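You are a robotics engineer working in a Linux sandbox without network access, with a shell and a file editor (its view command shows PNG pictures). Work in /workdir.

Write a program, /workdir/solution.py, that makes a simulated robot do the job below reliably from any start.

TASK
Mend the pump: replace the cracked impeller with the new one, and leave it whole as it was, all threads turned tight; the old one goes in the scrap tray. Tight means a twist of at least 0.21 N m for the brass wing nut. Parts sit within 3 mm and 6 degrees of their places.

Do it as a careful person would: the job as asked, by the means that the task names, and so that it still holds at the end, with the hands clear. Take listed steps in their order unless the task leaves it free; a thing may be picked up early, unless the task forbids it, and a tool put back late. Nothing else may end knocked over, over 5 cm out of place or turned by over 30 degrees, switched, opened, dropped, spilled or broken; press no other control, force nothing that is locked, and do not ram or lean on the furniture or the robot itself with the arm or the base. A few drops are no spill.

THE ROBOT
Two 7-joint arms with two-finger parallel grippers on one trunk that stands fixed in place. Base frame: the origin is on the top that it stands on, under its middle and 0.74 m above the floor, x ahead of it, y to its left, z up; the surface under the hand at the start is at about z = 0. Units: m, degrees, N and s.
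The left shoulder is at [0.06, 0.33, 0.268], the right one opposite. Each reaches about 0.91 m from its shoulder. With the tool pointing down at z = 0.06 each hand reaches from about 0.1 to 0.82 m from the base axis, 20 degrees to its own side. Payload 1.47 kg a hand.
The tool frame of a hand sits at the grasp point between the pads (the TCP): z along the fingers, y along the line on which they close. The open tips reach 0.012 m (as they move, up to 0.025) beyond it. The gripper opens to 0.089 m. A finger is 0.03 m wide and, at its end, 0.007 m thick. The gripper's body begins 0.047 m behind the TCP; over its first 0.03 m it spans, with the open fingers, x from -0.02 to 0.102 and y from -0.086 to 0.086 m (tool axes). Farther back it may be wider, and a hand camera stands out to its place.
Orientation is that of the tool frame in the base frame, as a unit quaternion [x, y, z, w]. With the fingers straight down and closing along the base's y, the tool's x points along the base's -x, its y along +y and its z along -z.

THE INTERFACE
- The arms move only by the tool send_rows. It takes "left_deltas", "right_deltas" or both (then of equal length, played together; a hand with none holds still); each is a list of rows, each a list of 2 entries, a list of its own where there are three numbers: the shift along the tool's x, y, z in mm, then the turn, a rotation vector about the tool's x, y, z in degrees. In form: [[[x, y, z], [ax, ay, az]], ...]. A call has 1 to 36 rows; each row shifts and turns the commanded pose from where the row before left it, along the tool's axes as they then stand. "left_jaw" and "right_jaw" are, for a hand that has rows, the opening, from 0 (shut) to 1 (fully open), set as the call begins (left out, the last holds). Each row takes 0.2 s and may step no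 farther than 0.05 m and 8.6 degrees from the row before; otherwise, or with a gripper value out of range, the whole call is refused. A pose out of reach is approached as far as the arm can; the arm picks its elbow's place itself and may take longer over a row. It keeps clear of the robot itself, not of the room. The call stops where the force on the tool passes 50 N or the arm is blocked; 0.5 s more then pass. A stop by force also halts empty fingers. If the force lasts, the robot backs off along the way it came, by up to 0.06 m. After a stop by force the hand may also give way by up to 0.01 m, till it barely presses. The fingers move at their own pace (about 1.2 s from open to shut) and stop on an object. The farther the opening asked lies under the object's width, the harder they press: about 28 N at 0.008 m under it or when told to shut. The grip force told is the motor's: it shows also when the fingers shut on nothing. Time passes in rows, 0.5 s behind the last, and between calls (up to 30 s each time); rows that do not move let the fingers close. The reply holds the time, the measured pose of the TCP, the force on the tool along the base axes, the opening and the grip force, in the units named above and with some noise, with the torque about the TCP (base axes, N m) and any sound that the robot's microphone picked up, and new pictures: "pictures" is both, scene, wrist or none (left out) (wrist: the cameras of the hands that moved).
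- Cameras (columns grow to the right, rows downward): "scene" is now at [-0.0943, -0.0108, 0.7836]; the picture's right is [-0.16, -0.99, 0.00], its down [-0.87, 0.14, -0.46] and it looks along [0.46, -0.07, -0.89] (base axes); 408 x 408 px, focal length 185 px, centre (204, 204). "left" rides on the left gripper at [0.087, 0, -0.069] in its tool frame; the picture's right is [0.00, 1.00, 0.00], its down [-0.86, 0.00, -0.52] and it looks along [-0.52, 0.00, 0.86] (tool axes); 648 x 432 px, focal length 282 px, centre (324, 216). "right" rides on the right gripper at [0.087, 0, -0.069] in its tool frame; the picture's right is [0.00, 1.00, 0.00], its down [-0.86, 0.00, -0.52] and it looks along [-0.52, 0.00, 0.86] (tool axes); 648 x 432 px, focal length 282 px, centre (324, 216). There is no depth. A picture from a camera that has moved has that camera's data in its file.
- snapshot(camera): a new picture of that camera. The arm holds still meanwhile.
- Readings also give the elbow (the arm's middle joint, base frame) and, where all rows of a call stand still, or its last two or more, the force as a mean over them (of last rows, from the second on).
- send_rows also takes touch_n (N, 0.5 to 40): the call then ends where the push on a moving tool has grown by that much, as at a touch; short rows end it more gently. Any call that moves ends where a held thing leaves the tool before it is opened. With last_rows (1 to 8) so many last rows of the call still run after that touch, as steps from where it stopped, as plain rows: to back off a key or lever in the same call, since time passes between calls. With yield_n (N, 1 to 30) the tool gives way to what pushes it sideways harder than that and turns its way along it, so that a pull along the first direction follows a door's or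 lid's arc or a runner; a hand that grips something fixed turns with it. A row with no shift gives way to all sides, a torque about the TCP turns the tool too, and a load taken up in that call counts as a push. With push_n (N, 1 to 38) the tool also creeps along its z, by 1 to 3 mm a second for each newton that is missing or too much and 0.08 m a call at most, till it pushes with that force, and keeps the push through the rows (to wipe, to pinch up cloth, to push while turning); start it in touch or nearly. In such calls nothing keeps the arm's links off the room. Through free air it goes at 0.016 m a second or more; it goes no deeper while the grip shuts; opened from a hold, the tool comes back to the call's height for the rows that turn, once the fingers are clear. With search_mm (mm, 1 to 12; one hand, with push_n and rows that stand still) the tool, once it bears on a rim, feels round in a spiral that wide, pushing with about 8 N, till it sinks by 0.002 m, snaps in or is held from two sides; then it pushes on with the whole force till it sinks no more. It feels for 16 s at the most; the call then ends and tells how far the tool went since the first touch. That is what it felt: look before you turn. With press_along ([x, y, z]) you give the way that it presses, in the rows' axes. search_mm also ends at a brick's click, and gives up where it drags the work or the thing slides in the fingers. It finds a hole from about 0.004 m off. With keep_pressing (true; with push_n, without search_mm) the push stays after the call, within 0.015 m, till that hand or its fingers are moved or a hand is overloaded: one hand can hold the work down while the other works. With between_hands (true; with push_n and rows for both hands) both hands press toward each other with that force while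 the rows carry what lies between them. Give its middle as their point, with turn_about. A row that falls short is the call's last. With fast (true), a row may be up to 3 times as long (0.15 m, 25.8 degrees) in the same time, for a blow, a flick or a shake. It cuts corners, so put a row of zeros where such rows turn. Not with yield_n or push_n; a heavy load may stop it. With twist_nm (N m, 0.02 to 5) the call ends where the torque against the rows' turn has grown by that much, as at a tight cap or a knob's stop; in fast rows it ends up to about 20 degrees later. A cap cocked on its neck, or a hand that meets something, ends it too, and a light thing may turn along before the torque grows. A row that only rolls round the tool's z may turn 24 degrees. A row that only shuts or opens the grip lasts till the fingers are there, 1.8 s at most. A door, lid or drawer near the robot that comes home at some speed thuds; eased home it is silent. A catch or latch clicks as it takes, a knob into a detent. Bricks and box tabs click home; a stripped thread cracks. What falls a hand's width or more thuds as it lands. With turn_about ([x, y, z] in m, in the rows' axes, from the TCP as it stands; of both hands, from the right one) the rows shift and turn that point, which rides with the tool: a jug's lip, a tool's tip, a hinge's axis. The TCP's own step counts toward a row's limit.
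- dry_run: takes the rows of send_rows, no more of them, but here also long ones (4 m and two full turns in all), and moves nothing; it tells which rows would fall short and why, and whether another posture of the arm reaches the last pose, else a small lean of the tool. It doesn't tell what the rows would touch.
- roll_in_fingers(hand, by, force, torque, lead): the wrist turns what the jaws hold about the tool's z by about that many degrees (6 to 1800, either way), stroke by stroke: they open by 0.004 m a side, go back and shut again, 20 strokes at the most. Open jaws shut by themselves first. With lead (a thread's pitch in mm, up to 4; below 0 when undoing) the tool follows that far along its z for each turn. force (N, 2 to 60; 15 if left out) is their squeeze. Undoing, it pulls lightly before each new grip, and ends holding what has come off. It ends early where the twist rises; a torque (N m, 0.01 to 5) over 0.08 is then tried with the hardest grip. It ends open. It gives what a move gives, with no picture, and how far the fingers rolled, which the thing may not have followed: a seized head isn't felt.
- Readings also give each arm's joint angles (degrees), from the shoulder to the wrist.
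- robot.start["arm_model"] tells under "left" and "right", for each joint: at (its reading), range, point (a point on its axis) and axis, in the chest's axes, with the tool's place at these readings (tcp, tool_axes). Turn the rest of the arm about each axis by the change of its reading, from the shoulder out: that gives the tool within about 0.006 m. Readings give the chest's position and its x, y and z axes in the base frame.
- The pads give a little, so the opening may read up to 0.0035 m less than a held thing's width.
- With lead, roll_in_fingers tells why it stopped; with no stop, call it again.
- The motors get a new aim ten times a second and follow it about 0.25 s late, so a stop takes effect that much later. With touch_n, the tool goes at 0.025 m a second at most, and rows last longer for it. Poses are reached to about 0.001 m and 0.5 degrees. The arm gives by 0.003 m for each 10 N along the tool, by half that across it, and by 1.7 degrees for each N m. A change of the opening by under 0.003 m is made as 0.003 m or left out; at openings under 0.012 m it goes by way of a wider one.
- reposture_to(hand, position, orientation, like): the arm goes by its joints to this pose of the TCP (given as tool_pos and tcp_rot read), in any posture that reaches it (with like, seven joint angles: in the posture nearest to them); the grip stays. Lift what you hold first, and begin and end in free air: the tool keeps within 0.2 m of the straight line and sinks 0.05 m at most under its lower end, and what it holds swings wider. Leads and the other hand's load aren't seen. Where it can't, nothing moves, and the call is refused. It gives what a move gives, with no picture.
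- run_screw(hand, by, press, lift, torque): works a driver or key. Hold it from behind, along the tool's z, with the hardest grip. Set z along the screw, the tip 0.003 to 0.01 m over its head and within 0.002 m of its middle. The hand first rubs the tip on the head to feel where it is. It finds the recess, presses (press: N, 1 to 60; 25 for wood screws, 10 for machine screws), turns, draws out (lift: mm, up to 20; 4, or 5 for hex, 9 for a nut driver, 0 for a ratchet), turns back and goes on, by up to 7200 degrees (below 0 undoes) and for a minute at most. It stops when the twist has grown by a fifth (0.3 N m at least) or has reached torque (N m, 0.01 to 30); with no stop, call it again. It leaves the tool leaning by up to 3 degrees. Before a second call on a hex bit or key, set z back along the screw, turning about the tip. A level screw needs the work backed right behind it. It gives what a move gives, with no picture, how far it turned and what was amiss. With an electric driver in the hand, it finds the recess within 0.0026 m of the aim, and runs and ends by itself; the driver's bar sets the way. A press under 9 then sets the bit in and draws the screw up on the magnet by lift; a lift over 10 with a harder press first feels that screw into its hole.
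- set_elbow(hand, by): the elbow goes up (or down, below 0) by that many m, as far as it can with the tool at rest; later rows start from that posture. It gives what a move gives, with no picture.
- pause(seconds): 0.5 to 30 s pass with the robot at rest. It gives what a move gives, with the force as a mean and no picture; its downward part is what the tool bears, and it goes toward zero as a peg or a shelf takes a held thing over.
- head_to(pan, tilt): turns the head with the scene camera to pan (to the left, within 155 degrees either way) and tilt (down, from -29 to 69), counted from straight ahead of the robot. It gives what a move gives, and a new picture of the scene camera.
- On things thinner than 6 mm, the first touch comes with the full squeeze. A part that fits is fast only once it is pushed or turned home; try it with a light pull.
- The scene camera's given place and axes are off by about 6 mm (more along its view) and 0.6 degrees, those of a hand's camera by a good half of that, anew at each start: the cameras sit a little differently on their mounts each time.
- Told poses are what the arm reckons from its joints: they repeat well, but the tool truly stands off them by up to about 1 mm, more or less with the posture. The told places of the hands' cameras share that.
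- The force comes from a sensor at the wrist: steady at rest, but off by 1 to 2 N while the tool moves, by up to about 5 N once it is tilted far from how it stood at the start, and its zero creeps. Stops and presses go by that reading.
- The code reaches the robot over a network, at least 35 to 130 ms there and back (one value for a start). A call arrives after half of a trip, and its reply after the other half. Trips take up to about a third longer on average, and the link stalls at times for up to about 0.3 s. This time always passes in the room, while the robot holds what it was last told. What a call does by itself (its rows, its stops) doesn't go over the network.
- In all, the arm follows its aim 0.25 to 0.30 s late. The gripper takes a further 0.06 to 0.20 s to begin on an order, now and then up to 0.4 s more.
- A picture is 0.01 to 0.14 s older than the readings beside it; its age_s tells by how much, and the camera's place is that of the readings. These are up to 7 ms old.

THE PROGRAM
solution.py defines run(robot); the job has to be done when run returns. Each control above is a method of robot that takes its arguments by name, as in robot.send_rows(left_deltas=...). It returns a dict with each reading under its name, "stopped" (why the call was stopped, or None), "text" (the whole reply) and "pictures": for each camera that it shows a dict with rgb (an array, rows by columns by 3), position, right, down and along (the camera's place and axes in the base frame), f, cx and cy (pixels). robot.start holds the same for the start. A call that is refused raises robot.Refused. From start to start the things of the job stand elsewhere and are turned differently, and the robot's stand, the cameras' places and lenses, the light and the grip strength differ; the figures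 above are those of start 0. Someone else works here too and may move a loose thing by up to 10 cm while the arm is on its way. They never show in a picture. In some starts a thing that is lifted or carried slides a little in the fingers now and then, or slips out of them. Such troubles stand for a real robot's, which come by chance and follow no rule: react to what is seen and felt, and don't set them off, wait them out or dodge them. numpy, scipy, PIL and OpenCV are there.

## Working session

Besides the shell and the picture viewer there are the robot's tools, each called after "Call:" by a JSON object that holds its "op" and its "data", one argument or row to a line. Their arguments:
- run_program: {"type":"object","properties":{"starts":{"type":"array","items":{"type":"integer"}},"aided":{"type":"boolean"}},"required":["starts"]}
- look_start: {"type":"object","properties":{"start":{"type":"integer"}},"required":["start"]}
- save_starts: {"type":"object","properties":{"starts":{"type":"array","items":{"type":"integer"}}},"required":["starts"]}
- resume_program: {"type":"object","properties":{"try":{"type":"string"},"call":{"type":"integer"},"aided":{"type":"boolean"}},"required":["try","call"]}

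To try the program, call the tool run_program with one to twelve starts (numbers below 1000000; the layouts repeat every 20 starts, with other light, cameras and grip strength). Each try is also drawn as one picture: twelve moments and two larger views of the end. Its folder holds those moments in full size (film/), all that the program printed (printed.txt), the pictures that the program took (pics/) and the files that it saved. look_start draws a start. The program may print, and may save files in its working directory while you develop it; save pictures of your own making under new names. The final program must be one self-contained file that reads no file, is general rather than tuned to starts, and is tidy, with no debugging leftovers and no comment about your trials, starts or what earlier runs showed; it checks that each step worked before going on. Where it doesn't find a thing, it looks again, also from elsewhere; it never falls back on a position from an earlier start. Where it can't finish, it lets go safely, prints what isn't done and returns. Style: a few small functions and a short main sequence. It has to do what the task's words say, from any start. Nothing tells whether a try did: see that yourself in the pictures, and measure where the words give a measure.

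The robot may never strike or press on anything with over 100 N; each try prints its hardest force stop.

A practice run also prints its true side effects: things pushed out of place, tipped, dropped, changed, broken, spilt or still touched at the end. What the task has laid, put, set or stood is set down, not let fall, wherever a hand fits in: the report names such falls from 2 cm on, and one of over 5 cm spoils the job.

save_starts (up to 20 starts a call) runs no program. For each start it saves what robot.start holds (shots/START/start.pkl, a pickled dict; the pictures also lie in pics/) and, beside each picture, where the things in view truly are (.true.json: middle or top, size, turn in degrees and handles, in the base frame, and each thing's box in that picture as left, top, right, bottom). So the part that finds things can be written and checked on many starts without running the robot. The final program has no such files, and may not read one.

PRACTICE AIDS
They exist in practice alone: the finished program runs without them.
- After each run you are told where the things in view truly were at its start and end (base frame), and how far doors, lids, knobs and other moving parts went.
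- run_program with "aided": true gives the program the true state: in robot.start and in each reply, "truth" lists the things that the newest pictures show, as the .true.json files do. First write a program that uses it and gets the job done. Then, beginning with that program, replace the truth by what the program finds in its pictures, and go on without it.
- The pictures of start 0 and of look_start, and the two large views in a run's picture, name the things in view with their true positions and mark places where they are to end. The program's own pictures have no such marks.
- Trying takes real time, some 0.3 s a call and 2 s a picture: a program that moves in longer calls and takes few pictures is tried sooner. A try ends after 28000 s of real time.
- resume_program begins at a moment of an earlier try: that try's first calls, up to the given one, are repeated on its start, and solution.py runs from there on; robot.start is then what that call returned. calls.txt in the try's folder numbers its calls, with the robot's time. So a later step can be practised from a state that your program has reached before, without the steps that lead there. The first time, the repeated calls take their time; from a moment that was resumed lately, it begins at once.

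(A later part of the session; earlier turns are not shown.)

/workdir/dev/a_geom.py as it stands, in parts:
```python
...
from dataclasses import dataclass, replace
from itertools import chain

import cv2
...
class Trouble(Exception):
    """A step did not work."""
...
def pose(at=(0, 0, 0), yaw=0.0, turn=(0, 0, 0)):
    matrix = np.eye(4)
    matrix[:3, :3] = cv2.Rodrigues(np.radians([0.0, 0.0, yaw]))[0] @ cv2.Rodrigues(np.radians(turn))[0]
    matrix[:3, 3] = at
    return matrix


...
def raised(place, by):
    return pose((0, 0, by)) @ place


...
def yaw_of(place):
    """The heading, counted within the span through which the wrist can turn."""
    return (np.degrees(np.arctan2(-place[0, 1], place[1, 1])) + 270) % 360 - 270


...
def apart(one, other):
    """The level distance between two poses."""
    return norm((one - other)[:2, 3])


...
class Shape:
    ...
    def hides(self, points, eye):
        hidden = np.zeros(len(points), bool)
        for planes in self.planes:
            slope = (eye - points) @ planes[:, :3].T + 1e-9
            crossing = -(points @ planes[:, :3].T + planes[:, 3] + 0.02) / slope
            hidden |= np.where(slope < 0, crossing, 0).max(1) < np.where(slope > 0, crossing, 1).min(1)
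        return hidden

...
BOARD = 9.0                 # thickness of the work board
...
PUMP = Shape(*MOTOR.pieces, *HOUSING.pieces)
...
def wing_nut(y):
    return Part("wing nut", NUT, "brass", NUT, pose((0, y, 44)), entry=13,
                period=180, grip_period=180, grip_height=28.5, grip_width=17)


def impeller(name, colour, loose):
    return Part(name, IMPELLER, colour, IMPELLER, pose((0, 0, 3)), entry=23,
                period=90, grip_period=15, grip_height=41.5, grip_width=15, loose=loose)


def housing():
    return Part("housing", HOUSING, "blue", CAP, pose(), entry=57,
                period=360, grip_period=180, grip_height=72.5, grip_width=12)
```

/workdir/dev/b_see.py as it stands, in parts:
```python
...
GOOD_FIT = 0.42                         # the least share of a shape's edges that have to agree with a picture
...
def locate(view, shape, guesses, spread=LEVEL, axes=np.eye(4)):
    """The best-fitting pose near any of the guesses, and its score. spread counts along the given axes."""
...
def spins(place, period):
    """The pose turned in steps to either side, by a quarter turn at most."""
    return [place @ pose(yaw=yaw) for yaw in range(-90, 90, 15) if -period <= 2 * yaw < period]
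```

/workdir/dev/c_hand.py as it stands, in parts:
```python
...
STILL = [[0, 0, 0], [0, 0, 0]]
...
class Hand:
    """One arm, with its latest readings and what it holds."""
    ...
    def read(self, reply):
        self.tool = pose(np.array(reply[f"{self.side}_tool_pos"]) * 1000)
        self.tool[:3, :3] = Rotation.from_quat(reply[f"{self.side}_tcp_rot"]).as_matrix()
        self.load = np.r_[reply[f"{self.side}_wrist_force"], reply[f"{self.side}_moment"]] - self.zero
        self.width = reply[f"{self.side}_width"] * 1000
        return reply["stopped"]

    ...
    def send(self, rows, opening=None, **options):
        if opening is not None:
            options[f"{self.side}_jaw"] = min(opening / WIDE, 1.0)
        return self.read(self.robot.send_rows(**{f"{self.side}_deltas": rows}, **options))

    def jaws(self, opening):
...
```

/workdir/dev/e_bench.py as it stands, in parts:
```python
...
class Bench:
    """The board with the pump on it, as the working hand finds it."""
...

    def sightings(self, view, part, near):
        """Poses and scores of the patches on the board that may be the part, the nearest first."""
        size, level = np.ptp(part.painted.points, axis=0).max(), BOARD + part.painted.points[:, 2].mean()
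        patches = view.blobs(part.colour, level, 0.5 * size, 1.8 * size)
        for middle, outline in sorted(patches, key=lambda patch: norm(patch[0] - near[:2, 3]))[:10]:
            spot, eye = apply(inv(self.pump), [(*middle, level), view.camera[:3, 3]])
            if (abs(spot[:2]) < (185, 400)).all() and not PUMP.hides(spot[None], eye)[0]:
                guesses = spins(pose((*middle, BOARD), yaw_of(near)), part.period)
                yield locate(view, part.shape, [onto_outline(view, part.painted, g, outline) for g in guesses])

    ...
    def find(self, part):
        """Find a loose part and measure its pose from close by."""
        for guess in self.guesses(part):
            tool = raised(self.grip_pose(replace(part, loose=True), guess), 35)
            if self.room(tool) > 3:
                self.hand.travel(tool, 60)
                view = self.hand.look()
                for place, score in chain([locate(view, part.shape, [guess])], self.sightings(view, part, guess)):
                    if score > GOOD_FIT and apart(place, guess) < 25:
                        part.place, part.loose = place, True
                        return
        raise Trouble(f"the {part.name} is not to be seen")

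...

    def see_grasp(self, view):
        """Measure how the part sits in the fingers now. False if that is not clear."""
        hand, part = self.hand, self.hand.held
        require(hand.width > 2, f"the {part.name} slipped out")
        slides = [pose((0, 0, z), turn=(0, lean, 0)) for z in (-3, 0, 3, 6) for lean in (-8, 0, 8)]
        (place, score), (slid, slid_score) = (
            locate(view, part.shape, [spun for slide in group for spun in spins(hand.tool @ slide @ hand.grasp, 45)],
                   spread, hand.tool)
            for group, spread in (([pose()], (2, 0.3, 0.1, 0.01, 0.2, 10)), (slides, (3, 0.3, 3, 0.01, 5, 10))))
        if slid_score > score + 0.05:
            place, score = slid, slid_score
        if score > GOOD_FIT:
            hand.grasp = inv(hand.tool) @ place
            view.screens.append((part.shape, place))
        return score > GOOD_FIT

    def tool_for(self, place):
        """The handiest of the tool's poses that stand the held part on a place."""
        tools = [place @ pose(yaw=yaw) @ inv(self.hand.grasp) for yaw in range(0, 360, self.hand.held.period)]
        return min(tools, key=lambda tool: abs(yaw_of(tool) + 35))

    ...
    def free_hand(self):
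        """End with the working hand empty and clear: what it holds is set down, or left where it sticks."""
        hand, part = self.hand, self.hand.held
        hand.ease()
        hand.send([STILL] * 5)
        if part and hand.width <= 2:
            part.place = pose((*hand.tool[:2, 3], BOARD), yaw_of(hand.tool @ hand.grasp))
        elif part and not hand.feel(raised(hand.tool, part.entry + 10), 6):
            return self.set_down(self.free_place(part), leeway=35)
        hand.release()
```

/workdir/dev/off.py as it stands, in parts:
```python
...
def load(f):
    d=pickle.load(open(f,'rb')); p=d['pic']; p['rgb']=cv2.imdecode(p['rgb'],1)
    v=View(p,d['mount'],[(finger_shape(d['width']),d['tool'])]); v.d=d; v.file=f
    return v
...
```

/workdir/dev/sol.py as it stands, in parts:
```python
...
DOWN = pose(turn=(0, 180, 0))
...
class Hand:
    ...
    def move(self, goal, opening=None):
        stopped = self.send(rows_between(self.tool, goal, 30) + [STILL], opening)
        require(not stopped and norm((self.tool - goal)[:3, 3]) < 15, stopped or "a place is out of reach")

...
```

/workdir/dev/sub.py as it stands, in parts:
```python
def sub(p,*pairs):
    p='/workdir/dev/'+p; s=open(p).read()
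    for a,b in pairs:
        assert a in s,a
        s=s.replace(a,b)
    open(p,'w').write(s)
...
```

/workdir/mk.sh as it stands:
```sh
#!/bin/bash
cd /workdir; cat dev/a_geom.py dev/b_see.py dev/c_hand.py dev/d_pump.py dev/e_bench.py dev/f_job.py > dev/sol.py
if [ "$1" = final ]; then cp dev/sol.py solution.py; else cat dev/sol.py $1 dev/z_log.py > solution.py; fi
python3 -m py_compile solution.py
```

```bash
cd /workdir && cat dev/sub.py | tail -8 && python3 - <<'E'
import sys; sys.path.insert(0,'dev')
from sub import *
s=open('dev/e_bench.py').read()
a=s.index('    def see_grasp'); b=s.index('    def tool_for')
s=s[:a]+'''    def see_grasp(self, view):
        """Measure how the part sits in the fingers now. False if it has slid in them."""
        hand, shape = self.hand, self.hand.held.shape
        expected = spins(hand.tool @ hand.grasp, 45)
        place, _ = locate(view, shape, [raised(guess, -by) for guess in expected for by in (0, 3, 6, 9)],
                          (0.03, 0.3, 3, 0.01, 0.01, 10), hand.tool)
        steady = abs((place - expected[0])[2, 3]) < 2
        if steady:
            place, score = locate(view, shape, expected, (2, 0.3, 0.01, 0.01, 0.2, 10), hand.tool)
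            steady = score > GOOD_FIT and apart(place, expected[0]) < 2.5
        hand.grasp = inv(hand.tool) @ place
        view.screens.append((shape, place))
        return steady

'''+s[b:]
open('dev/e_bench.py','w').write(s)
sub('e_bench.py',("""                for place, score in chain([locate(view, part.shape, [guess])], self.sightings(view, part, guess)):
                    if score > GOOD_FIT and apart(place, guess) < 25:
                        part.place, part.loose = place, True
                        return
""","""                fits = [locate(view, part.shape, spins(guess, 45)), *self.sightings(view, part, guess, within=30)]
                place, score = max(fits, key=lambda fit: fit[1])
                if score > GOOD_FIT:
                    part.place, part.loose = place, True
                    return
"""),
("def sightings(self, view, part, near):","def sightings(self, view, part, near, within=900):"),
("""            if (abs(spot[:2]) < (185, 400)).all() and not PUMP.hides(spot[None], eye)[0]:
""","""            in_reach = norm(middle - near[:2, 3]) < within and (abs(spot[:2]) < (185, 400)).all()
            if in_reach and not PUMP.hides(spot[None], eye)[0]:
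"""),
("""        hand.send([STILL] * 5)
        if part and hand.width <= 2:
            part.place = pose((*hand.tool[:2, 3], BOARD), yaw_of(hand.tool @ hand.grasp))
        elif part and not""","""        if part and not"""))
sub('a_geom.py',("from itertools import chain\n",""))
sub('c_hand.py',("""        return self.read(self.robot.send_rows(**{f"{self.side}_deltas": rows}, **options))
""","""        stopped, part = self.read(self.robot.send_rows(**{f"{self.side}_deltas": rows}, **options)), self.held
        if part and self.width < 2:
            self.held, part.place = None, pose((*self.tool[:2, 3], BOARD), yaw_of(self.tool @ self.grasp))
            raise Trouble(f"the {part.name} slipped out of the fingers")
        return stopped
"""))
E
./mk.sh; cat > t1.py <<'E'
import sys; sys.path.insert(0,'dev')
from off import *
import re
for s in (28,30,32,33):
  out=[]
  for f in sorted(glob.glob('runs/017_start%d/v*.pkl'%s)):
    d=pickle.load(open(f,'rb'))
    if not d['held'] or d['by']=='overview': continue
    v=load(f)
    b=Bench.__new__(Bench); h=b.hand=Hand.__new__(Hand); h.tool,h.grasp=d['tool'],d['grasp']
    h.held={'wing':wing_nut(0),'hous':housing()}.get(d['held'][:4],impeller('a','b',0))
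    t=time.time(); r=b.see_grasp(v)
    out.append('%s %s %s %s'%(f[-8:-4],d['held'][:3],r,(h.grasp-d['grasp'])[:3,3].round(1).tolist()))
  print(s,'; '.join(out),'%.1f'%(time.time()-t))
E
python3 t1.py
```

```text
def sub(p,*pairs):
    p='/workdir/dev/'+p; s=open(p).read()
    for a,b in pairs:
        assert a in s,a
        s=s.replace(a,b)
    open(p,'w').write(s)
def between(p,a,b):
    s=open('/workdir/dev/'+p).read(); i=s.index(a); return s[i:s.index(b,i+1)] if b else s[i:]
28 0109 win True [0.6, -0.3, 0.0]; 0219 win True [-1.0, -0.1, 0.0]; 0238 hou True [-0.3, 0.1, 0.0]; 0286 cra True [-0.3, -0.2, 0.0]; 0308 new True [-0.2, 0.1, -0.0]; 0353 hou True [0.3, 0.1, -0.0]; 0381 win True [0.0, -0.2, 0.0]; 0493 win True [-0.2, -0.1, 0.0] 0.1
30 0116 win True [0.2, -0.2, 0.0]; 0216 win True [-1.0, 0.0, -0.0]; 0234 hou True [-0.2, -0.3, 0.0]; 0282 cra True [-0.6, -0.1, 0.0]; 0304 new True [0.2, 0.1, -0.0]; 0346 hou False [0.0, 0.1, 5.0]; 0372 win True [-0.3, -0.1, 0.0]; 0483 win True [-0.4, 0.3, -0.0] 0.1
32 0223 win True [-0.4, 0.2, 0.0]; 0245 hou True [-0.1, -0.6, 0.0]; 0295 cra True [-0.5, 0.3, 0.0]; 0319 new True [-0.4, -1.0, -0.0]; 0360 hou True [-0.1, -0.4, -0.0]; 0387 win True [-1.2, -0.5, 0.0]; 0400 win True [0.5, -0.1, 0.0]; 0411 win True [0.5, -0.3, 0.0]; 0455 win True [-0.8, 0.1, 0.0] 0.1
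33 0118 win True [0.3, 0.2, 0.0]; 0223 win True [-0.6, 0.4, 0.0]; 0241 hou True [-0.3, -0.0, 0.0]; 0290 cra True [-0.2, 0.2, 0.0]; 0315 new True [-0.2, 0.4, 0.0]; 0372 hou True [0.0, 0.3, -0.0]; 0402 win True [-0.4, -0.2, -0.0]; 0524 win True [-0.4, 0.4, 0.0] 0.1
```

Call:
{"op": "run_program", "data": {
  "starts": [34,35,36,37,38,59,40,41,42,43,44,45],
  "aided": true
}}

```text
start 34: the program ran to its end; ended at 999 s after 599 calls; force stops 0; side effects: none; picture: runs/018_start34/film.png
truly, at the start (base frame, m): new impeller middle [0.27, -0.177, 0.023], turned -156.0 degrees; pump housing middle [0.345, 0.08, 0.106], turned -90.0 degrees; brass wing nut middle [0.345, 0.127, 0.129], turned -90.0 degrees; brass wing nut middle [0.345, 0.033, 0.129], turned -90.0 degrees; scrap tray top [0.4, -0.087, 0.013], turned 28.0 degrees; pump motor middle [0.345, 0.08, 0.071], turned -90.0 degrees; scrap tray middle [0.4, -0.087, 0.02], turned 28.0 degrees; green work board middle [0.365, 0.08, 0.005], turned -90.0 degrees; drain pump leaflet middle [0.615, 0.08, 0.133], turned -90.0 degrees
truly, at the end (base frame, m): new impeller middle [0.348, 0.081, 0.092], turned 173.0 degrees; pump housing middle [0.348, 0.081, 0.106], turned -90.0 degrees; brass wing nut middle [0.348, 0.128, 0.129], turned -23.0 degrees; brass wing nut middle [0.347, 0.034, 0.129], turned -23.0 degrees; cracked impeller middle [0.399, -0.088, 0.027], turned -90.0 degrees; scrap tray top [0.401, -0.087, 0.013], turned 28.0 degrees; pump motor middle [0.348, 0.081, 0.071], turned -90.0 degrees; green work board middle [0.366, 0.08, 0.005], turned -90.0 degrees; scrap tray middle [0.401, -0.087, 0.02], turned 28.0 degrees; yellow t-shirt middle [0.324, 0.614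, 0.032], its own corners (two of the hem, then the upper outer ends) [[0.235, 0.606, 0.002], [0.309, 0.619, 0.001], [0.368, 0.516, 0.001], [0.265, 0.69, 0.001]], the middle of its top edge [0.411, 0.591, 0.002], 22% lying open; drain pump leaflet middle [0.615, 0.08, 0.133], turned -90.0 degrees
The pump is mended and the cracked impeller is in the scrap tray.

start 35: the program ran to its end; ended at 1021 s after 594 calls; force stops 0; side effects: none; picture: runs/018_start35/film.png
truly, at the start (base frame, m): new impeller middle [0.308, -0.037, 0.023], turned -29.0 degrees; pump housing middle [0.345, 0.13, 0.106], turned -90.0 degrees; brass wing nut middle [0.345, 0.177, 0.129], turned -90.0 degrees; brass wing nut middle [0.345, 0.083, 0.129], turned -90.0 degrees; scrap tray top [0.42, -0.095, 0.013], turned -90.0 degrees; scrap tray middle [0.42, -0.095, 0.02], turned -90.0 degrees; pump motor middle [0.345, 0.13, 0.071], turned -90.0 degrees; green work board middle [0.365, 0.13, 0.005], turned -90.0 degrees; drain pump leaflet middle [0.628, 0.104, 0.133], turned -90.0 degrees
truly, at the end (base frame, m): new impeller middle [0.347, 0.132, 0.092], turned -90.0 degrees; pump housing middle [0.347, 0.132, 0.106], turned -90.0 degrees; brass wing nut middle [0.347, 0.179, 0.129], turned -22.0 degrees; brass wing nut middle [0.346, 0.085, 0.129], turned -23.0 degrees; cracked impeller middle [0.418, -0.092, 0.027], turned -89.0 degrees; scrap tray top [0.421, -0.094, 0.013], turned -90.0 degrees; pump motor middle [0.347, 0.132, 0.071], turned -90.0 degrees; green work board middle [0.366, 0.131, 0.005], turned -90.0 degrees; scrap tray middle [0.421, -0.094, 0.02], turned -90.0 degrees; yellow t-shirt middle [0.324, 0.664, 0.032], its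 own corners (two of the hem, then the upper outer ends) [[0.235, 0.656, 0.002], [0.309, 0.669, 0.001], [0.368, 0.566, 0.001], [0.265, 0.74, 0.001]], the middle of its top edge [0.411, 0.641, 0.002], 22% lying open; drain pump leaflet middle [0.628, 0.104, 0.133], turned -90.0 degrees
The pump is mended and the cracked impeller is in the scrap tray.

start 36: the program ran to its end; ended at 952 s after 567 calls; force stops 0; side effects: none; picture: runs/018_start36/film.png
truly, at the start (base frame, m): new impeller middle [0.32, -0.297, 0.023], turned -136.0 degrees; pump housing middle [0.345, -0.02, 0.106], turned -90.0 degrees; brass wing nut middle [0.345, 0.027, 0.129], turned -90.0 degrees; brass wing nut middle [0.345, -0.067, 0.129], turned -90.0 degrees; scrap tray top [0.42, -0.245, 0.013], turned -90.0 degrees; scrap tray middle [0.42, -0.245, 0.02], turned -90.0 degrees; pump motor middle [0.345, -0.02, 0.071], turned -90.0 degrees; green work board middle [0.365, -0.02, 0.005], turned -90.0 degrees; drain pump leaflet middle [0.615, -0.02, 0.133], turned -90.0 degrees
truly, at the end (base frame, m): new impeller middle [0.346, -0.02, 0.092], turned -179.0 degrees; pump housing middle [0.346, -0.02, 0.106], turned -90.0 degrees; brass wing nut middle [0.346, 0.027, 0.129], turned -25.0 degrees; brass wing nut middle [0.346, -0.067, 0.129], turned -31.0 degrees; cracked impeller middle [0.419, -0.244, 0.027], turned -89.0 degrees; scrap tray top [0.42, -0.245, 0.013], turned -90.0 degrees; pump motor middle [0.346, -0.02, 0.071], turned -90.0 degrees; green work board middle [0.366, -0.02, 0.005], turned -90.0 degrees; scrap tray middle [0.42, -0.245, 0.02], turned -90.0 degrees; yellow t-shirt middle [0.324, 0.514, 0.032], its own corners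 (two of the hem, then the upper outer ends) [[0.235, 0.506, 0.002], [0.309, 0.519, 0.001], [0.368, 0.416, 0.001], [0.265, 0.59, 0.001]], the middle of its top edge [0.411, 0.491, 0.002], 22% lying open; drain pump leaflet middle [0.615, -0.02, 0.133], turned -90.0 degrees
The pump is mended and the cracked impeller is in the scrap tray.

start 37: the program ran to its end; ended at 1001 s after 593 calls; force stops 0; side effects: none; picture: runs/018_start37/film.png
truly, at the start (base frame, m): new impeller middle [0.216, -0.262, 0.023], turned -108.0 degrees; pump housing middle [0.295, -0.02, 0.106], turned -90.0 degrees; brass wing nut middle [0.295, 0.027, 0.129], turned -90.0 degrees; brass wing nut middle [0.295, -0.067, 0.129], turned -90.0 degrees; scrap tray top [0.332, -0.204, 0.013], turned -86.0 degrees; scrap tray middle [0.332, -0.204, 0.02], turned -86.0 degrees; pump motor middle [0.295, -0.02, 0.071], turned -90.0 degrees; green work board middle [0.315, -0.02, 0.005], turned -90.0 degrees; drain pump leaflet middle [0.571, -0.017, 0.133], turned -89.0 degrees
truly, at the end (base frame, m): new impeller middle [0.295, -0.02, 0.092], turned -180.0 degrees; pump housing middle [0.295, -0.019, 0.106], turned -90.0 degrees; brass wing nut middle [0.295, 0.027, 0.129], turned -23.0 degrees; brass wing nut middle [0.295, -0.067, 0.129], turned -23.0 degrees; cracked impeller middle [0.332, -0.203, 0.027], turned -90.0 degrees; scrap tray top [0.332, -0.204, 0.013], turned -86.0 degrees; pump motor middle [0.295, -0.02, 0.071], turned -90.0 degrees; green work board middle [0.315, -0.02, 0.005], turned -90.0 degrees; scrap tray middle [0.332, -0.204, 0.02], turned -86.0 degrees; yellow t-shirt middle [0.274, 0.514, 0.032], its own corners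 (two of the hem, then the upper outer ends) [[0.185, 0.506, 0.002], [0.259, 0.519, 0.001], [0.318, 0.416, 0.001], [0.215, 0.59, 0.001]], the middle of its top edge [0.361, 0.491, 0.002], 22% lying open; drain pump leaflet middle [0.571, -0.017, 0.133], turned -89.0 degrees
The pump is mended and the cracked impeller is in the scrap tray.

start 38: the program ran to its end; ended at 929 s after 574 calls; force stops 0; side effects: none; picture: runs/018_start38/film.png
truly, at the start (base frame, m): new impeller middle [0.23, -0.244, 0.023], turned -152.0 degrees; pump housing middle [0.295, -0.02, 0.106], turned -90.0 degrees; brass wing nut middle [0.295, 0.027, 0.129], turned -90.0 degrees; brass wing nut middle [0.295, -0.067, 0.129], turned -90.0 degrees; scrap tray top [0.346, -0.211, 0.013], turned -165.0 degrees; drain pump leaflet middle [0.57, -0.043, 0.133], turned -91.0 degrees; pump motor middle [0.295, -0.02, 0.071], turned -90.0 degrees; green work board middle [0.315, -0.02, 0.005], turned -90.0 degrees; scrap tray middle [0.346, -0.211, 0.02], turned -165.0 degrees
truly, at the end (base frame, m): pump housing middle [0.294, -0.02, 0.106], turned -90.0 degrees; brass wing nut middle [0.295, 0.027, 0.129], turned -22.0 degrees; brass wing nut middle [0.295, -0.067, 0.129], turned -22.0 degrees; cracked impeller middle [0.343, -0.21, 0.027], turned -91.0 degrees; scrap tray top [0.346, -0.211, 0.013], turned -165.0 degrees; pump motor middle [0.295, -0.02, 0.071], turned -90.0 degrees; green work board middle [0.315, -0.02, 0.005], turned -90.0 degrees; scrap tray middle [0.346, -0.211, 0.02], turned -165.0 degrees; yellow t-shirt middle [0.274, 0.514, 0.032], its own corners (two of the hem, then the upper outer ends) [[0.185, 0.506, 0.002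], [0.259, 0.519, 0.001], [0.318, 0.416, 0.001], [0.215, 0.59, 0.001]], the middle of its top edge [0.361, 0.491, 0.002], 22% lying open; drain pump leaflet middle [0.57, -0.043, 0.133], turned -91.0 degrees
The pump is mended and the cracked impeller is in the scrap tray.

start 59: the program ran to its end; ended at 982 s after 597 calls; force stops 0; side effects: none; picture: runs/018_start59/film.png
truly, at the start (base frame, m): new impeller middle [0.173, -0.213, 0.023], turned -21.0 degrees; pump housing middle [0.295, -0.02, 0.106], turned -90.0 degrees; brass wing nut middle [0.295, 0.027, 0.129], turned -90.0 degrees; brass wing nut middle [0.295, -0.067, 0.129], turned -90.0 degrees; scrap tray top [0.275, -0.261, 0.013], turned 2.0 degrees; scrap tray middle [0.275, -0.261, 0.02], turned 2.0 degrees; drain pump leaflet middle [0.565, -0.02, 0.133], turned -90.0 degrees; pump motor middle [0.295, -0.02, 0.071], turned -90.0 degrees; green work board middle [0.315, -0.02, 0.005], turned -90.0 degrees
truly, at the end (base frame, m): pump housing middle [0.298, -0.019, 0.106], turned -90.0 degrees; brass wing nut middle [0.298, 0.028, 0.129], turned -23.0 degrees; brass wing nut middle [0.297, -0.066, 0.129], turned -25.0 degrees; cracked impeller middle [0.275, -0.259, 0.027], turned -90.0 degrees; scrap tray top [0.276, -0.261, 0.013], turned 2.0 degrees; pump motor middle [0.297, -0.019, 0.071], turned -90.0 degrees; green work board middle [0.316, -0.02, 0.005], turned -90.0 degrees; scrap tray middle [0.276, -0.261, 0.02], turned 2.0 degrees; yellow t-shirt middle [0.274, 0.514, 0.032], its own corners (two of the hem, then the upper outer ends) [[0.185, 0.506, 0.002], [0.259, 0.519, 0.001], [0.318, 0.416, 0.001], [0.215, 0.59, 0.001]], the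 middle of its top edge [0.361, 0.491, 0.002], 22% lying open; drain pump leaflet middle [0.565, -0.02, 0.133], turned -90.0 degrees
The pump is mended and the cracked impeller is in the scrap tray.

start 40: the program ran to its end; ended at 837 s after 503 calls; force stops 0; side effects: pump nut0 is still touched; picture: runs/018_start40/film.png
truly, at the start (base frame, m): new impeller middle [0.189, -0.133, 0.023], turned 38.0 degrees; pump housing middle [0.295, 0.08, 0.106], turned -90.0 degrees; brass wing nut middle [0.295, 0.127, 0.129], turned -90.0 degrees; brass wing nut middle [0.295, 0.033, 0.129], turned -90.0 degrees; scrap tray top [0.37, -0.145, 0.013], turned -90.0 degrees; scrap tray middle [0.37, -0.145, 0.02], turned -90.0 degrees; pump motor middle [0.295, 0.08, 0.071], turned -90.0 degrees; drain pump leaflet middle [0.565, 0.08, 0.133], turned -90.0 degrees; green work board middle [0.315, 0.08, 0.005], turned -90.0 degrees
truly, at the end (base frame, m): pump housing middle [0.297, 0.081, 0.106], turned -90.0 degrees; brass wing nut middle [0.208, 0.172, 0.142], turned -16.0 degrees; brass wing nut middle [0.297, 0.034, 0.129], turned -28.0 degrees; cracked impeller middle [0.368, -0.145, 0.027], turned -90.0 degrees; scrap tray top [0.371, -0.145, 0.013], turned -90.0 degrees; pump motor middle [0.297, 0.081, 0.071], turned -90.0 degrees; green work board middle [0.316, 0.08, 0.005], turned -90.0 degrees; drain pump leaflet middle [0.565, 0.08, 0.133], turned -90.0 degrees; yellow t-shirt middle [0.274, 0.614, 0.032], its own corners (two of the hem, then the upper outer ends) [[0.185, 0.606, 0.002], [0.259, 0.619, 0.001], [0.318, 0.516, 0.001], [0.215, 0.69, 0.001]], the middle of its top edge [0.361, 0.591, 0.002], 22%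 lying open; scrap tray middle [0.371, -0.145, 0.02], turned -90.0 degrees
Setback: a place is out of reach
Setback: a place is out of reach
Setback: a place is out of reach
Setback: a place is out of reach
Setback: a place is out of reach
Setback: a place is out of reach
Setback: a place is out of reach
Setback: a place is out of reach
Setback: a place is out of reach
Setback: a place is out of reach
Not done: tighten the left wing nut; take the hand clear

start 41: the program ran to its end; ended at 964 s after 580 calls; force stops 0; side effects: none; picture: runs/018_start41/film.png
truly, at the start (base frame, m): new impeller middle [0.27, -0.192, 0.023], turned 105.0 degrees; pump housing middle [0.345, 0.08, 0.106], turned -90.0 degrees; brass wing nut middle [0.345, 0.127, 0.129], turned -90.0 degrees; brass wing nut middle [0.345, 0.033, 0.129], turned -90.0 degrees; scrap tray top [0.393, -0.114, 0.013], turned 171.0 degrees; pump motor middle [0.345, 0.08, 0.071], turned -90.0 degrees; drain pump leaflet middle [0.627, 0.101, 0.133], turned -90.0 degrees; scrap tray middle [0.393, -0.114, 0.02], turned 171.0 degrees; green work board middle [0.365, 0.08, 0.005], turned -90.0 degrees
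truly, at the end (base frame, m): pump housing middle [0.346, 0.081, 0.106], turned -90.0 degrees; brass wing nut middle [0.346, 0.128, 0.129], turned -26.0 degrees; brass wing nut middle [0.346, 0.034, 0.129], turned -28.0 degrees; cracked impeller middle [0.391, -0.114, 0.027], turned -90.0 degrees; scrap tray top [0.394, -0.114, 0.013], turned 171.0 degrees; pump motor middle [0.346, 0.081, 0.071], turned -90.0 degrees; green work board middle [0.366, 0.08, 0.005], turned -90.0 degrees; scrap tray middle [0.394, -0.114, 0.02], turned 171.0 degrees; yellow t-shirt middle [0.324, 0.614, 0.032], its own corners (two of the hem, then the upper outer ends) [[0.235, 0.606, 0.002], [0.309, 0.619, 0.001], [0.368, 0.516, 0.001], [0.265, 0.69, 0.001]], the middle of its top edge [0.411, 0.591, 0.002], 22% lying open; drain pump leaflet middle [0.627, 0.101, 0.133], turned -90.0 degrees
The pump is mended and the cracked impeller is in the scrap tray.

start 42: the program ran to its end; ended at 1023 s after 640 calls; force stops 0; side effects: none; picture: runs/018_start42/film.png
truly, at the start (base frame, m): new impeller middle [0.261, 0.09, 0.023], turned 4.0 degrees; pump housing middle [0.345, 0.03, 0.106], turned -90.0 degrees; brass wing nut middle [0.345, 0.077, 0.129], turned -90.0 degrees; brass wing nut middle [0.345, -0.017, 0.129], turned -90.0 degrees; scrap tray top [0.335, -0.256, 0.013], turned -167.0 degrees; scrap tray middle [0.335, -0.256, 0.02], turned -167.0 degrees; pump motor middle [0.345, 0.03, 0.071], turned -90.0 degrees; green work board middle [0.365, 0.03, 0.005], turned -90.0 degrees; drain pump leaflet middle [0.621, 0.023, 0.133], turned -91.0 degrees
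truly, at the end (base frame, m): new impeller middle [0.347, 0.031, 0.092], turned 0.0 degrees; pump housing middle [0.348, 0.031, 0.106], turned -90.0 degrees; brass wing nut middle [0.347, 0.078, 0.129], turned -28.0 degrees; brass wing nut middle [0.347, -0.016, 0.129], turned -25.0 degrees; cracked impeller middle [0.335, -0.254, 0.027], turned -90.0 degrees; scrap tray top [0.336, -0.256, 0.013], turned -167.0 degrees; pump motor middle [0.347, 0.031, 0.071], turned -90.0 degrees; green work board middle [0.366, 0.03, 0.005], turned -90.0 degrees; scrap tray middle [0.336, -0.256, 0.02], turned -167.0 degrees; yellow t-shirt middle [0.324, 0.564, 0.032], its own corners (two of the hem, then the upper outer ends) [[0.235, 0.556, 0.002], [0.309, 0.569, 0.001], [0.368, 0.466, 0.001], [0.265, 0.64, 0.001]], the middle of its top edge [0.411, 0.541, 0.002], 22% lying open; drain pump leaflet middle [0.621, 0.023, 0.133], turned -91.0 degrees
Setback: the wing nut is not to be seen
Setback: the wing nut is not to be seen
The pump is mended and the cracked impeller is in the scrap tray.

start 43: the program ran to its end; ended at 768 s after 479 calls; force stops 0; side effects: pump nut0 is still touched; picture: runs/018_start43/film.png
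truly, at the start (base frame, m): new impeller middle [0.224, -0.148, 0.023], turned -56.0 degrees; pump housing middle [0.295, 0.08, 0.106], turned -90.0 degrees; brass wing nut middle [0.295, 0.127, 0.129], turned -90.0 degrees; brass wing nut middle [0.295, 0.033, 0.129], turned -90.0 degrees; scrap tray top [0.344, -0.117, 0.013], turned 112.0 degrees; pump motor middle [0.295, 0.08, 0.071], turned -90.0 degrees; drain pump leaflet middle [0.574, 0.088, 0.133], turned -90.0 degrees; green work board middle [0.315, 0.08, 0.005], turned -90.0 degrees; scrap tray middle [0.344, -0.117, 0.02], turned 112.0 degrees
truly, at the end (base frame, m): new impeller middle [0.296, 0.08, 0.092], turned -90.0 degrees; pump housing middle [0.296, 0.08, 0.106], turned -90.0 degrees; brass wing nut middle [0.209, 0.172, 0.143], turned -16.0 degrees; brass wing nut middle [0.296, 0.033, 0.129], turned -23.0 degrees; cracked impeller middle [0.342, -0.116, 0.027], turned -90.0 degrees; scrap tray top [0.344, -0.117, 0.013], turned 112.0 degrees; pump motor middle [0.296, 0.08, 0.071], turned -90.0 degrees; green work board middle [0.316, 0.08, 0.005], turned -90.0 degrees; scrap tray middle [0.344, -0.117, 0.02], turned 112.0 degrees; drain pump leaflet middle [0.574, 0.088, 0.133], turned -90.0 degrees; yellow t-shirt middle [0.274, 0.614, 0.032], its own corners (two of the hem, then the upper outer ends) [[0.185, 0.606, 0.002], [0.259, 0.619, 0.001], [0.318, 0.516, 0.001], [0.215, 0.69, 0.001]], the middle of its top edge [0.361, 0.591, 0.002], 22% lying open
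Setback: a place is out of reach
Setback: a place is out of reach
Setback: a place is out of reach
Setback: a place is out of reach
Setback: a place is out of reach
Setback: a place is out of reach
Setback: a place is out of reach
Setback: a place is out of reach
Setback: a place is out of reach
Setback: a place is out of reach
Not done: tighten the left wing nut; take the hand clear

start 44: the program ran to its end; ended at 448 s after 263 calls; force stops 0; side effects: none; picture: runs/018_start44/film.png
truly, at the start (base frame, m): new impeller middle [0.244, -0.108, 0.023], turned 168.0 degrees; pump housing middle [0.295, 0.13, 0.106], turned -90.0 degrees; brass wing nut middle [0.295, 0.177, 0.129], turned -90.0 degrees; brass wing nut middle [0.295, 0.083, 0.129], turned -90.0 degrees; scrap tray top [0.361, -0.045, 0.013], turned 122.0 degrees; scrap tray middle [0.361, -0.045, 0.02], turned 122.0 degrees; drain pump leaflet middle [0.57, 0.183, 0.133], turned -90.0 degrees; pump motor middle [0.295, 0.13, 0.071], turned -90.0 degrees; green work board middle [0.315, 0.13, 0.005], turned -90.0 degrees
truly, at the end (base frame, m): new impeller middle [0.244, -0.108, 0.023], turned 168.0 degrees; pump housing middle [0.294, 0.13, 0.106], turned -90.0 degrees; brass wing nut middle [0.247, 0.002, 0.02], turned -16.0 degrees; brass wing nut middle [0.207, 0.043, 0.02], turned -16.0 degrees; scrap tray top [0.361, -0.045, 0.013], turned 122.0 degrees; pump motor middle [0.294, 0.13, 0.071], turned -90.0 degrees; green work board middle [0.315, 0.13, 0.005], turned -90.0 degrees; scrap tray middle [0.361, -0.045, 0.02], turned 122.0 degrees; yellow t-shirt middle [0.274, 0.664, 0.032], its own corners (two of the hem, then the upper outer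 ends) [[0.185, 0.656, 0.002], [0.259, 0.669, 0.001], [0.318, 0.566, 0.001], [0.215, 0.74, 0.001]], the middle of its top edge [0.361, 0.641, 0.002], 22% lying open; drain pump leaflet middle [0.57, 0.183, 0.133], turned -90.0 degrees
Setback: there is no room for the housing
Setback: there is no room for the housing
Setback: there is no room for the housing
Setback: there is no room for the housing
Setback: there is no room for the housing
Not done: lift off the housing; put the cracked impeller in the tray; fit the new impeller; put the housing back; tighten the right wing nut; tighten the left wing nut; take the hand clear

start 45: the program ran to its end; ended at 1004 s after 593 calls; force stops 0; side effects: none; picture: runs/018_start45/film.png
truly, at the start (base frame, m): new impeller middle [0.197, -0.1, 0.023], turned -144.0 degrees; pump housing middle [0.295, 0.13, 0.106], turned -90.0 degrees; brass wing nut middle [0.295, 0.177, 0.129], turned -90.0 degrees; brass wing nut middle [0.295, 0.083, 0.129], turned -90.0 degrees; scrap tray top [0.327, -0.076, 0.013], turned 14.0 degrees; scrap tray middle [0.327, -0.076, 0.02], turned 14.0 degrees; drain pump leaflet middle [0.565, 0.13, 0.133], turned -90.0 degrees; pump motor middle [0.295, 0.13, 0.071], turned -90.0 degrees; green work board middle [0.315, 0.13, 0.005], turned -90.0 degrees
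truly, at the end (base frame, m): pump housing middle [0.298, 0.131, 0.106], turned -90.0 degrees; brass wing nut middle [0.298, 0.178, 0.129], turned -22.0 degrees; brass wing nut middle [0.297, 0.084, 0.129], turned -23.0 degrees; cracked impeller middle [0.326, -0.074, 0.027], turned -90.0 degrees; scrap tray top [0.328, -0.076, 0.013], turned 14.0 degrees; pump motor middle [0.298, 0.131, 0.071], turned -90.0 degrees; green work board middle [0.316, 0.13, 0.005], turned -90.0 degrees; scrap tray middle [0.328, -0.076, 0.02], turned 14.0 degrees; drain pump leaflet middle [0.565, 0.13, 0.133], turned -90.0 degrees; yellow t-shirt middle [0.274, 0.664, 0.032], its own corners (two of the hem, then the upper outer ends) [[0.185, 0.656, 0.002], [0.259, 0.669, 0.001], [0.318, 0.566, 0.001], [0.215, 0.74, 0.001]], the middle of its top edge [0.361, 0.641, 0.002], 22% lying open
The pump is mended and the cracked impeller is in the scrap tray.
```

```bash
cd /workdir; for s in 40 43; do n=$(grep -n -m1 '!!' runs/018_start$s/log.txt | cut -d: -f1); sed -n "$((n-12)),$((n+5))p" runs/018_start$s/log.txt | grep -v locate | sed 's/^ *//' | cut -c1-330; echo; done; for s in 34 35 36 37 38 59 40 41 42 43 44 45; do echo -n "$s: "; grep '= free_place' runs/018_start$s/log.txt | awk '{printf "(%d %d) ",substr($3,2),$4}';  grep '^      #' runs/018_start$s/log.txt | grep -v ' L[a-z]' | sed 's/.* e\([0-9-][0-9]*\) q.*/\1/' | sort -n | head -1 | tr '\n' ' '; grep -c 'see_grasp False' runs/018_start$s/log.txt; done
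```

```text
#476 t810 feel <207.1 172.4 71.7 y-16.7 t0.5> F 0.4 -0.1 0.0 Mz 0.0 w60.1 g0 e514 q-78
LOOK v0477 
> grip #477 . wing nut
#478 t811 move <208.4 172.8 71.8 y-16.7 t0.4> F 0.2 0.0 0.0 Mz -0.01 w31.2 g0 e514 q-78
#479 t813 feel <207.1 172.2 37.0 y-16.7 t0.2> F 0.2 -0.1 0.0 Mz -0.01 w31.2 g0 e501 q-76
#480 t814 shift <207.2 172.0 38.1 y-16.7 t0.2> F 0.3 0.0 0.0 Mz -0.01 w31.2 g0 e501 q-76
#481 t816 shift <207.9 173.3 37.3 y-16.7 t0.2> F 0.1 0.0 0.2 Mz -0.01 w31.2 g0 e500 q-76
#482 t817 shift <207.9 173.3 37.3 y-16.7 t0.1> F 0.1 0.1 -0.1 Mz -0.01 w31.2 g0 e500 q-76
#483 t818 shift <208.1 172.3 37.3 y-16.7 t0.2> F 0.2 0.0 0.0 Mz -0.01 w31.2 g0 e501 q-76
#484 t820 jaws <208.1 171.9 38.1 y-16.7 t0.2> F 0.0 -0.3 0.1 Mz 0.0 w16.8 g28 e501 q-76
#485 t821 move <208.3 172.0 160.0 y-16.7 t0.2> F 0.0 0.1 -0.2 Mz -0.01 w16.8 g28 e536 q-82 right hand out of reach, approached as far as the arm can: row 5 (row 5: the arm would meet the other arm; short by 0.02 m and 0.0 degrees)
!! slip_on Trouble('a place is out of reach')
!! fit_nut Trouble('a place is out of reach')
> free_hand #485 .
#486 t822 feel <208.3 172.0 160.2 y-16.7 t0.1> F 0.0 0.1 -0.1 Mz -0.01 w16.8 g27 e536 q-82 right hand out of reach, approached as far as the arm can: row 1 (row 1: the arm would meet the other arm; short by 0.005 m and 0.0 degrees)
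> free_place #486 . wing nut
> overview #486 .

= on_pump False
> slip_on #454 . wing nut 6
> find #454 . wing nut
#455 t743 move <208.6 172.5 176.7 y-12.1 t0.2> F 0.4 -0.3 -0.1 Mz -0.02 w60.1 g0 e540 q-88
#456 t748 feel <208.9 172.1 71.8 y-14.6 t0.0> F 0.1 -0.1 -0.2 Mz -0.01 w60.1 g0 e514 q-80
LOOK v0457 
> grip #457 . wing nut
#458 t749 move <208.9 172.0 71.5 y-16.8 t0.0> F 0.2 -0.2 -0.1 Mz -0.02 w31.2 g0 e514 q-78
#459 t751 feel <209.1 171.9 37.6 y-16.3 t0.0> F 0.2 -0.2 0.1 Mz -0.02 w31.2 g0 e501 q-77
#460 t752 jaws <209.1 171.9 37.6 y-16.4 t0.0> F 0.2 -0.5 0.2 Mz -0.02 w16.9 g28 e501 q-77
#461 t754 move <209.0 171.5 161.1 y-16.4 t0.1> F 0.3 -0.1 -0.3 Mz -0.02 w16.9 g28 e537 q-83 right hand out of reach, approached as far as the arm can: row 5 (row 5: the arm would meet the other arm; short by 0.02 m and 0.0 degrees)
!! slip_on Trouble('a place is out of reach')
!! fit_nut Trouble('a place is out of reach')
> free_hand #461 .
#462 t755 feel <209.0 171.5 160.9 y-16.4 t0.0> F 0.3 -0.2 -0.5 Mz -0.02 w16.9 g28 e537 q-83 right hand out of reach, approached as far as the arm can: row 1 (row 1: the arm would meet the other arm; short by 0.005 m and 0.0 degrees)
> free_place #462 . wing nut
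> overview #462 .

34: (257 172) (257 -7) (285 260) 438 0
35: (257 222) (256 38) (444 25) 458 0
36: (257 72) (257 -112) (405 184) 459 0
37: (206 -108) (205 74) (353 182) 483 0
38: (206 -107) (207 71) (355 179) 482 0
59: (207 -107) (207 72) (387 -159) 475 0
40: (207 -8) (207 171) (254 -76) 483 0
41: (256 -8) (256 172) (284 255) 442 0
42: (257 -57) (441 -66) (425 -158) 518 0
43: (206 -8) (207 172) (242 -60) 493 0
44: (206 42) (246 2) 509 0
45: (207 37) (391 33) (256 -10) 501 0
```

```bash
cd /workdir && cat dev/kin.py; grep -n 'LOOK.*nut' runs/018_start44/log.txt runs/018_start42/log.txt | sed 's/brass wing //g; s/runs.018_//' | cut -c1-200; python3 - <<'E'
from PIL import Image
import glob
ims=[Image.open(sorted(glob.glob('/workdir/runs/018_start%d/film/*'%s))[-1]) for s in (40,43)]
print(sorted(glob.glob('/workdir/runs/018_start40/film/*'))[-3:],[i.size for i in ims])
a=Image.open('/workdir/runs/018_start40/film.png').crop((0,400,1280,1000)); a.save('/workdir/a.png')
E
```

```text
import sys; sys.path.insert(0,'/workdir/dev')
from off import *
s=pickle.load(open('/workdir/shots/0/start.pkl','rb'))
M=s['arm_model'][os.environ.get('SIDE','right')]
at=np.array(M['at']);rng=np.array(M['range']);P=np.array(M['point'])*1000+(0,0,267.9);A=np.array(M['axis'])
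T0=pose(np.array(M['tcp'])*1000+(0,0,267.9));T0[:3,:3]=np.array(M['tool_axes']).T
def fk(q,pts=False):
    T=np.eye(4);out=[]
    for i in range(7):
        out.append(apply(T,P[i]))
        T=T@pose(P[i],turn=A[i]*(q[i]-at[i]))@pose(-P[i])
    return (T@T0,np.array(out)) if pts else T@T0
def ik(goal,q0,w=0.001):
    def f(q):
        D=inv(goal)@fk(q); return np.r_[D[:3,3],Rotation.from_matrix(D[:3,:3]).as_rotvec(degrees=True)*3,(q-q0)*w]
    r=least_squares(f,np.clip(q0,rng[:,0]+1,rng[:,1]-1),bounds=rng.T); return r.x,norm(r.fun[:6])
if __name__=='__main__':
    print(fk([92.0, -115.6, -81.1, 181.3, -80.4, 115.4, -79.8],1))
    for q4 in (120,150,160,170,175,181):
        T,p=fk([0,0,0,q4,0,0,0],1); print(q4,norm(p[4]-p[0]))
    print(fk([0]*7,1))
    g=pose((173,-213,50))@DOWN
    r=np.random.default_rng(0)
    for k in range(14):
        q,e=ik(g,np.array([25,-25,10,115,5,88,-140.])+(r.normal(size=7)*40 if k else 0)); print(q.round(),round(e,2),fk(q,1)[1][3].round())
start44/log.txt:9:    LOOK v0007 new impeller [244, -108, 23] y168 t0; pump housing [295, 130, 106] y-90 t0; nut [295, 177, 129] y-90 t0; nut [295, 83, 129] y-90 t0; scrap tray [361, -45, 20] y122 t0
start44/log.txt:136:    LOOK v0118 nut [207, 43, 54] y-16 t0; scrap tray [361, -45, 20] y123 t0
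start44/log.txt:146:    LOOK v0123 nut [207, 43, 20] y-16 t0
start44/log.txt:263:    LOOK v0225 pump housing [294, 130, 106] y-90 t0; nut [248, 1, 55] y-16 t0; scrap tray [361, -45, 20] y122 t0
start44/log.txt:273:    LOOK v0230 nut [247, 2, 20] y-16 t0
start42/log.txt:9:    LOOK v0007 new impeller [261, 90, 23] y4 t0; pump housing [345, 30, 106] y-90 t0; nut [345, 77, 129] y-90 t0; nut [345, -17, 129] y-90 t0; scrap tray [335, -256, 20] y-167 t0
start42/log.txt:138:    LOOK v0120 nut [259, -57, 55] y-15 t1
start42/log.txt:148:    LOOK v0125 nut [257, -58, 20] y-15 t0
start42/log.txt:255:    LOOK v0218 nut [442, -66, 54] y-15 t0
start42/log.txt:265:    LOOK v0223 nut [441, -65, 20] y-15 t0
start42/log.txt:361:    LOOK v0286 new impeller [262, 90, 23] y4 t0; nut [441, -66, 20] y-15 t0; nut [258, -58, 20] y-15 t0; cracked impeller [287, -51, 247] y-90 t0; scrap tray [336, -256, 20] y-167 
start42/log.txt:446:    LOOK v0338 new impeller [347, 30, 92] y0 t0; nut [441, -65, 20] y-15 t0
start42/log.txt:527:    LOOK v0380 nut [347, -18, 152] y1 t0
start42/log.txt:551:    LOOK v0395 new impeller [346, 30, 92] y0 t0; pump housing [347, 29, 106] y-90 t0; nut [346, -17, 135] y-1 t0
start42/log.txt:658:    LOOK v0493 new impeller [347, 30, 92] y0 t0; pump housing [347, 30, 106] y-90 t0; nut [442, -65, 20] y-15 t0; nut [347, -18, 129] y-25 t0
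start42/log.txt:751:    LOOK v0530 nut [348, 76, 152] y0 t0
start42/log.txt:775:    LOOK v0545 nut [347, 77, 135] y-1 t0; nut [347, -17, 129] y-25 t0
start42/log.txt:877:    LOOK v0638 new impeller [347, 31, 92] y0 t0; pump housing [348, 31, 106] y-90 t0; nut [347, 78, 129] y-28 t0; nut [347, -16, 129] y-25 t0
['/workdir/runs/018_start40/film/09_622s.png', '/workdir/runs/018_start40/film/10_728s.png', '/workdir/runs/018_start40/film/11_837s.png'] [(640, 400), (640, 400)]
```

View /workdir/a.png

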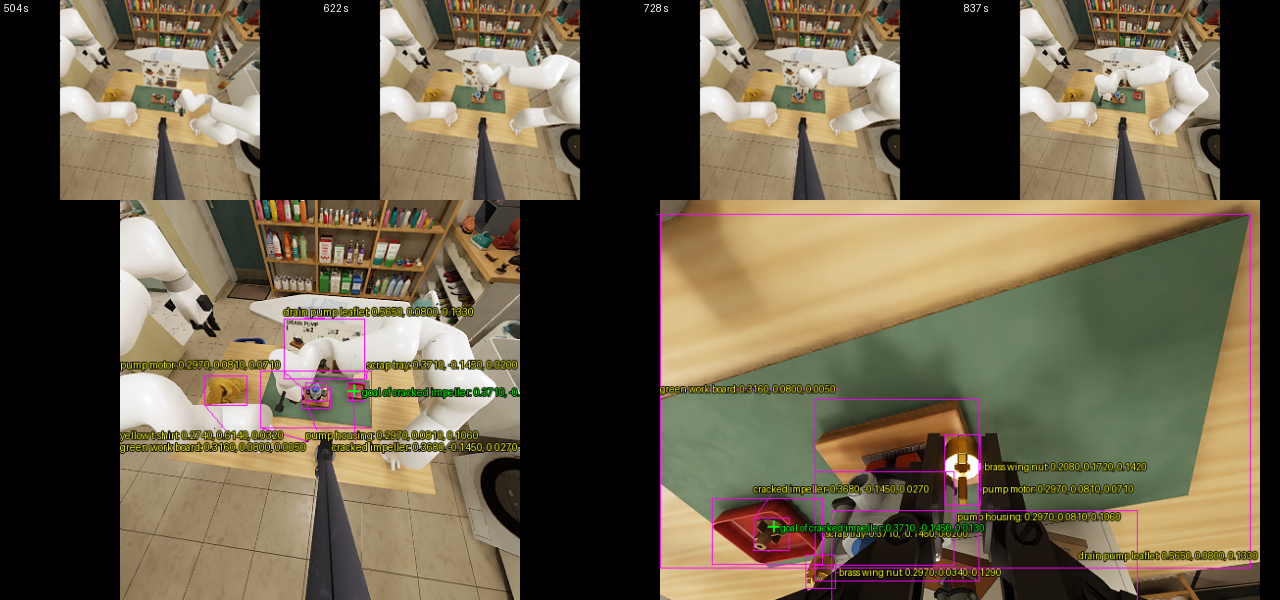

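```bash
cd /workdir && sed -n '658,752p' runs/018_start42/log.txt | grep 'locate..*NUT\|LOOK\|!!\|feel' | sed 's/^ *//; s/ F .*//; s/brass wing //g' | cut -c1-130; python3 - <<'E'
import json,glob
for f in sorted(glob.glob('/workdir/shots/0/pics/*.true.json'))[-1:]:
    for t in (lambda d: d if isinstance(d,list) else d.get('things',d))(json.load(open(f))):
        if 'leaf' in t['name'] or 'board' in t['name']: print(t)
E
cat > dev/x5.py <<'E'

def run(robot):
    import re
    hand = Hand(robot, "right")
    hand.move(raised(hand.tool, 110)); hand.move(pose((320, 60, 190)) @ DOWN)
    for z in (40, 180, 230):
        for yaw in (15, 0, -17, -45, -90, -180):
            out = []
            for ang in (-10, -30, -45, -60, -80):
                d = np.array([np.cos(np.radians(ang)), np.sin(np.radians(ang)), 0])
                a = pose(np.array([60, 330, z]) + 300 * d, yaw) @ DOWN
                D = inv(hand.tool) @ a
                rows = [[D[:3, 3].tolist(), [0, 0, 0]], [[0, 0, 0], [0, 0, -yaw]]] + [[(-8 * d @ a[:3, :3]).tolist(), [0, 0, 0]]] * 22
                t = robot.dry_run(right_deltas=rows)['text']
                m = re.search(r'row (\d+): ([^;]*)', t)
                out.append('%d%s' % (300 - 8 * (int(m[1]) - 2), '' if 'other arm' in m[2] else '(' + m[2][-22:] + ')') if m else t[:50])
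            print(z, yaw, *out)
E
./mk.sh dev/x5.py
```

```text
LOOK v0493 new impeller [347, 30, 92] y0 t0; pump housing [347, 30, 106] y-90 t0; nut [442, -65, 20] y-15 t0; nut [347, -18, 129] 
= locate ['NUT'] 48 <348.2 -16.7 119.0 y-90.1 t0.0> -> (<348.3 -17.1 118.4 y-26.6 t0.0>, 0.68)
LOOK v0495 
LOOK v0497 
LOOK v0499 
= locate ['NUT'] 12 <444.5 -67.5 9.0 y-104.5 t0.0> -> (<442.1 -66.3 9.0 y-14.8 t0.0>, 0.85)
!! find Trouble('the wing nut is not to be seen')
!! slip_on Trouble('the wing nut is not to be seen')
!! fit_nut Trouble('the wing nut is not to be seen')
#501 t802 feel <289.2 -190.7 310.5 y0.2 t0.1>
LOOK v0503 
LOOK v0505 
LOOK v0507 
LOOK v0509 
= locate ['NUT'] 12 <445.2 -67.8 9.0 y-104.5 t0.0> -> (<442.2 -66.5 9.0 y-14.8 t0.0>, 0.82)
!! find Trouble('the wing nut is not to be seen')
!! slip_on Trouble('the wing nut is not to be seen')
!! fit_nut Trouble('the wing nut is not to be seen')
#511 t815 feel <288.9 -190.3 310.1 y0.1 t0.4>
LOOK v0513 
LOOK v0515 
LOOK v0517 
= locate ['NUT'] 12 <430.4 -68.4 9.0 y-104.5 t0.0> -> (<435.3 -68.7 9.0 y-91.1 t0.0>, 0.68)
#519 t830 feel <435.6 -68.4 73.8 y-91.1 t0.2>
LOOK v0520 
= locate ['NUT'] 3 <435.3 -68.7 9.0 y-106.1 t0.0> -> (<435.6 -68.5 9.0 y-102.6 t0.0>, 0.26)
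= locate ['NUT'] 12 <442.2 -67.6 9.0 y-181.1 t0.0> -> (<442.3 -65.9 9.0 y-14.3 t0.0>, 0.76)
#523 t839 feel <443.0 -66.1 37.9 y-14.5 t0.5>
#529 t848 feel <348.0 76.1 170.6 y-0.2 t0.4>
LOOK v0530 nut [348, 76, 152] y0 t0
{'name': 'drain pump leaflet', 'centre': [0.565, 0.08, 0.133], 'size': [0.42, 0.193, 0.265], 'yaw': -90.0, 'tilt': 0, 'foot_top_z': [0.0, 0.265], 'box': [114, 110, 208, 185]}
{'name': 'green work board', 'centre': [0.315, 0.08, 0.005], 'size': [0.62, 0.3, 0.009], 'yaw': -90.0, 'tilt': 0, 'foot_top_z': [0.0, 0.009], 'box': [99, 172, 242, 248]}
```

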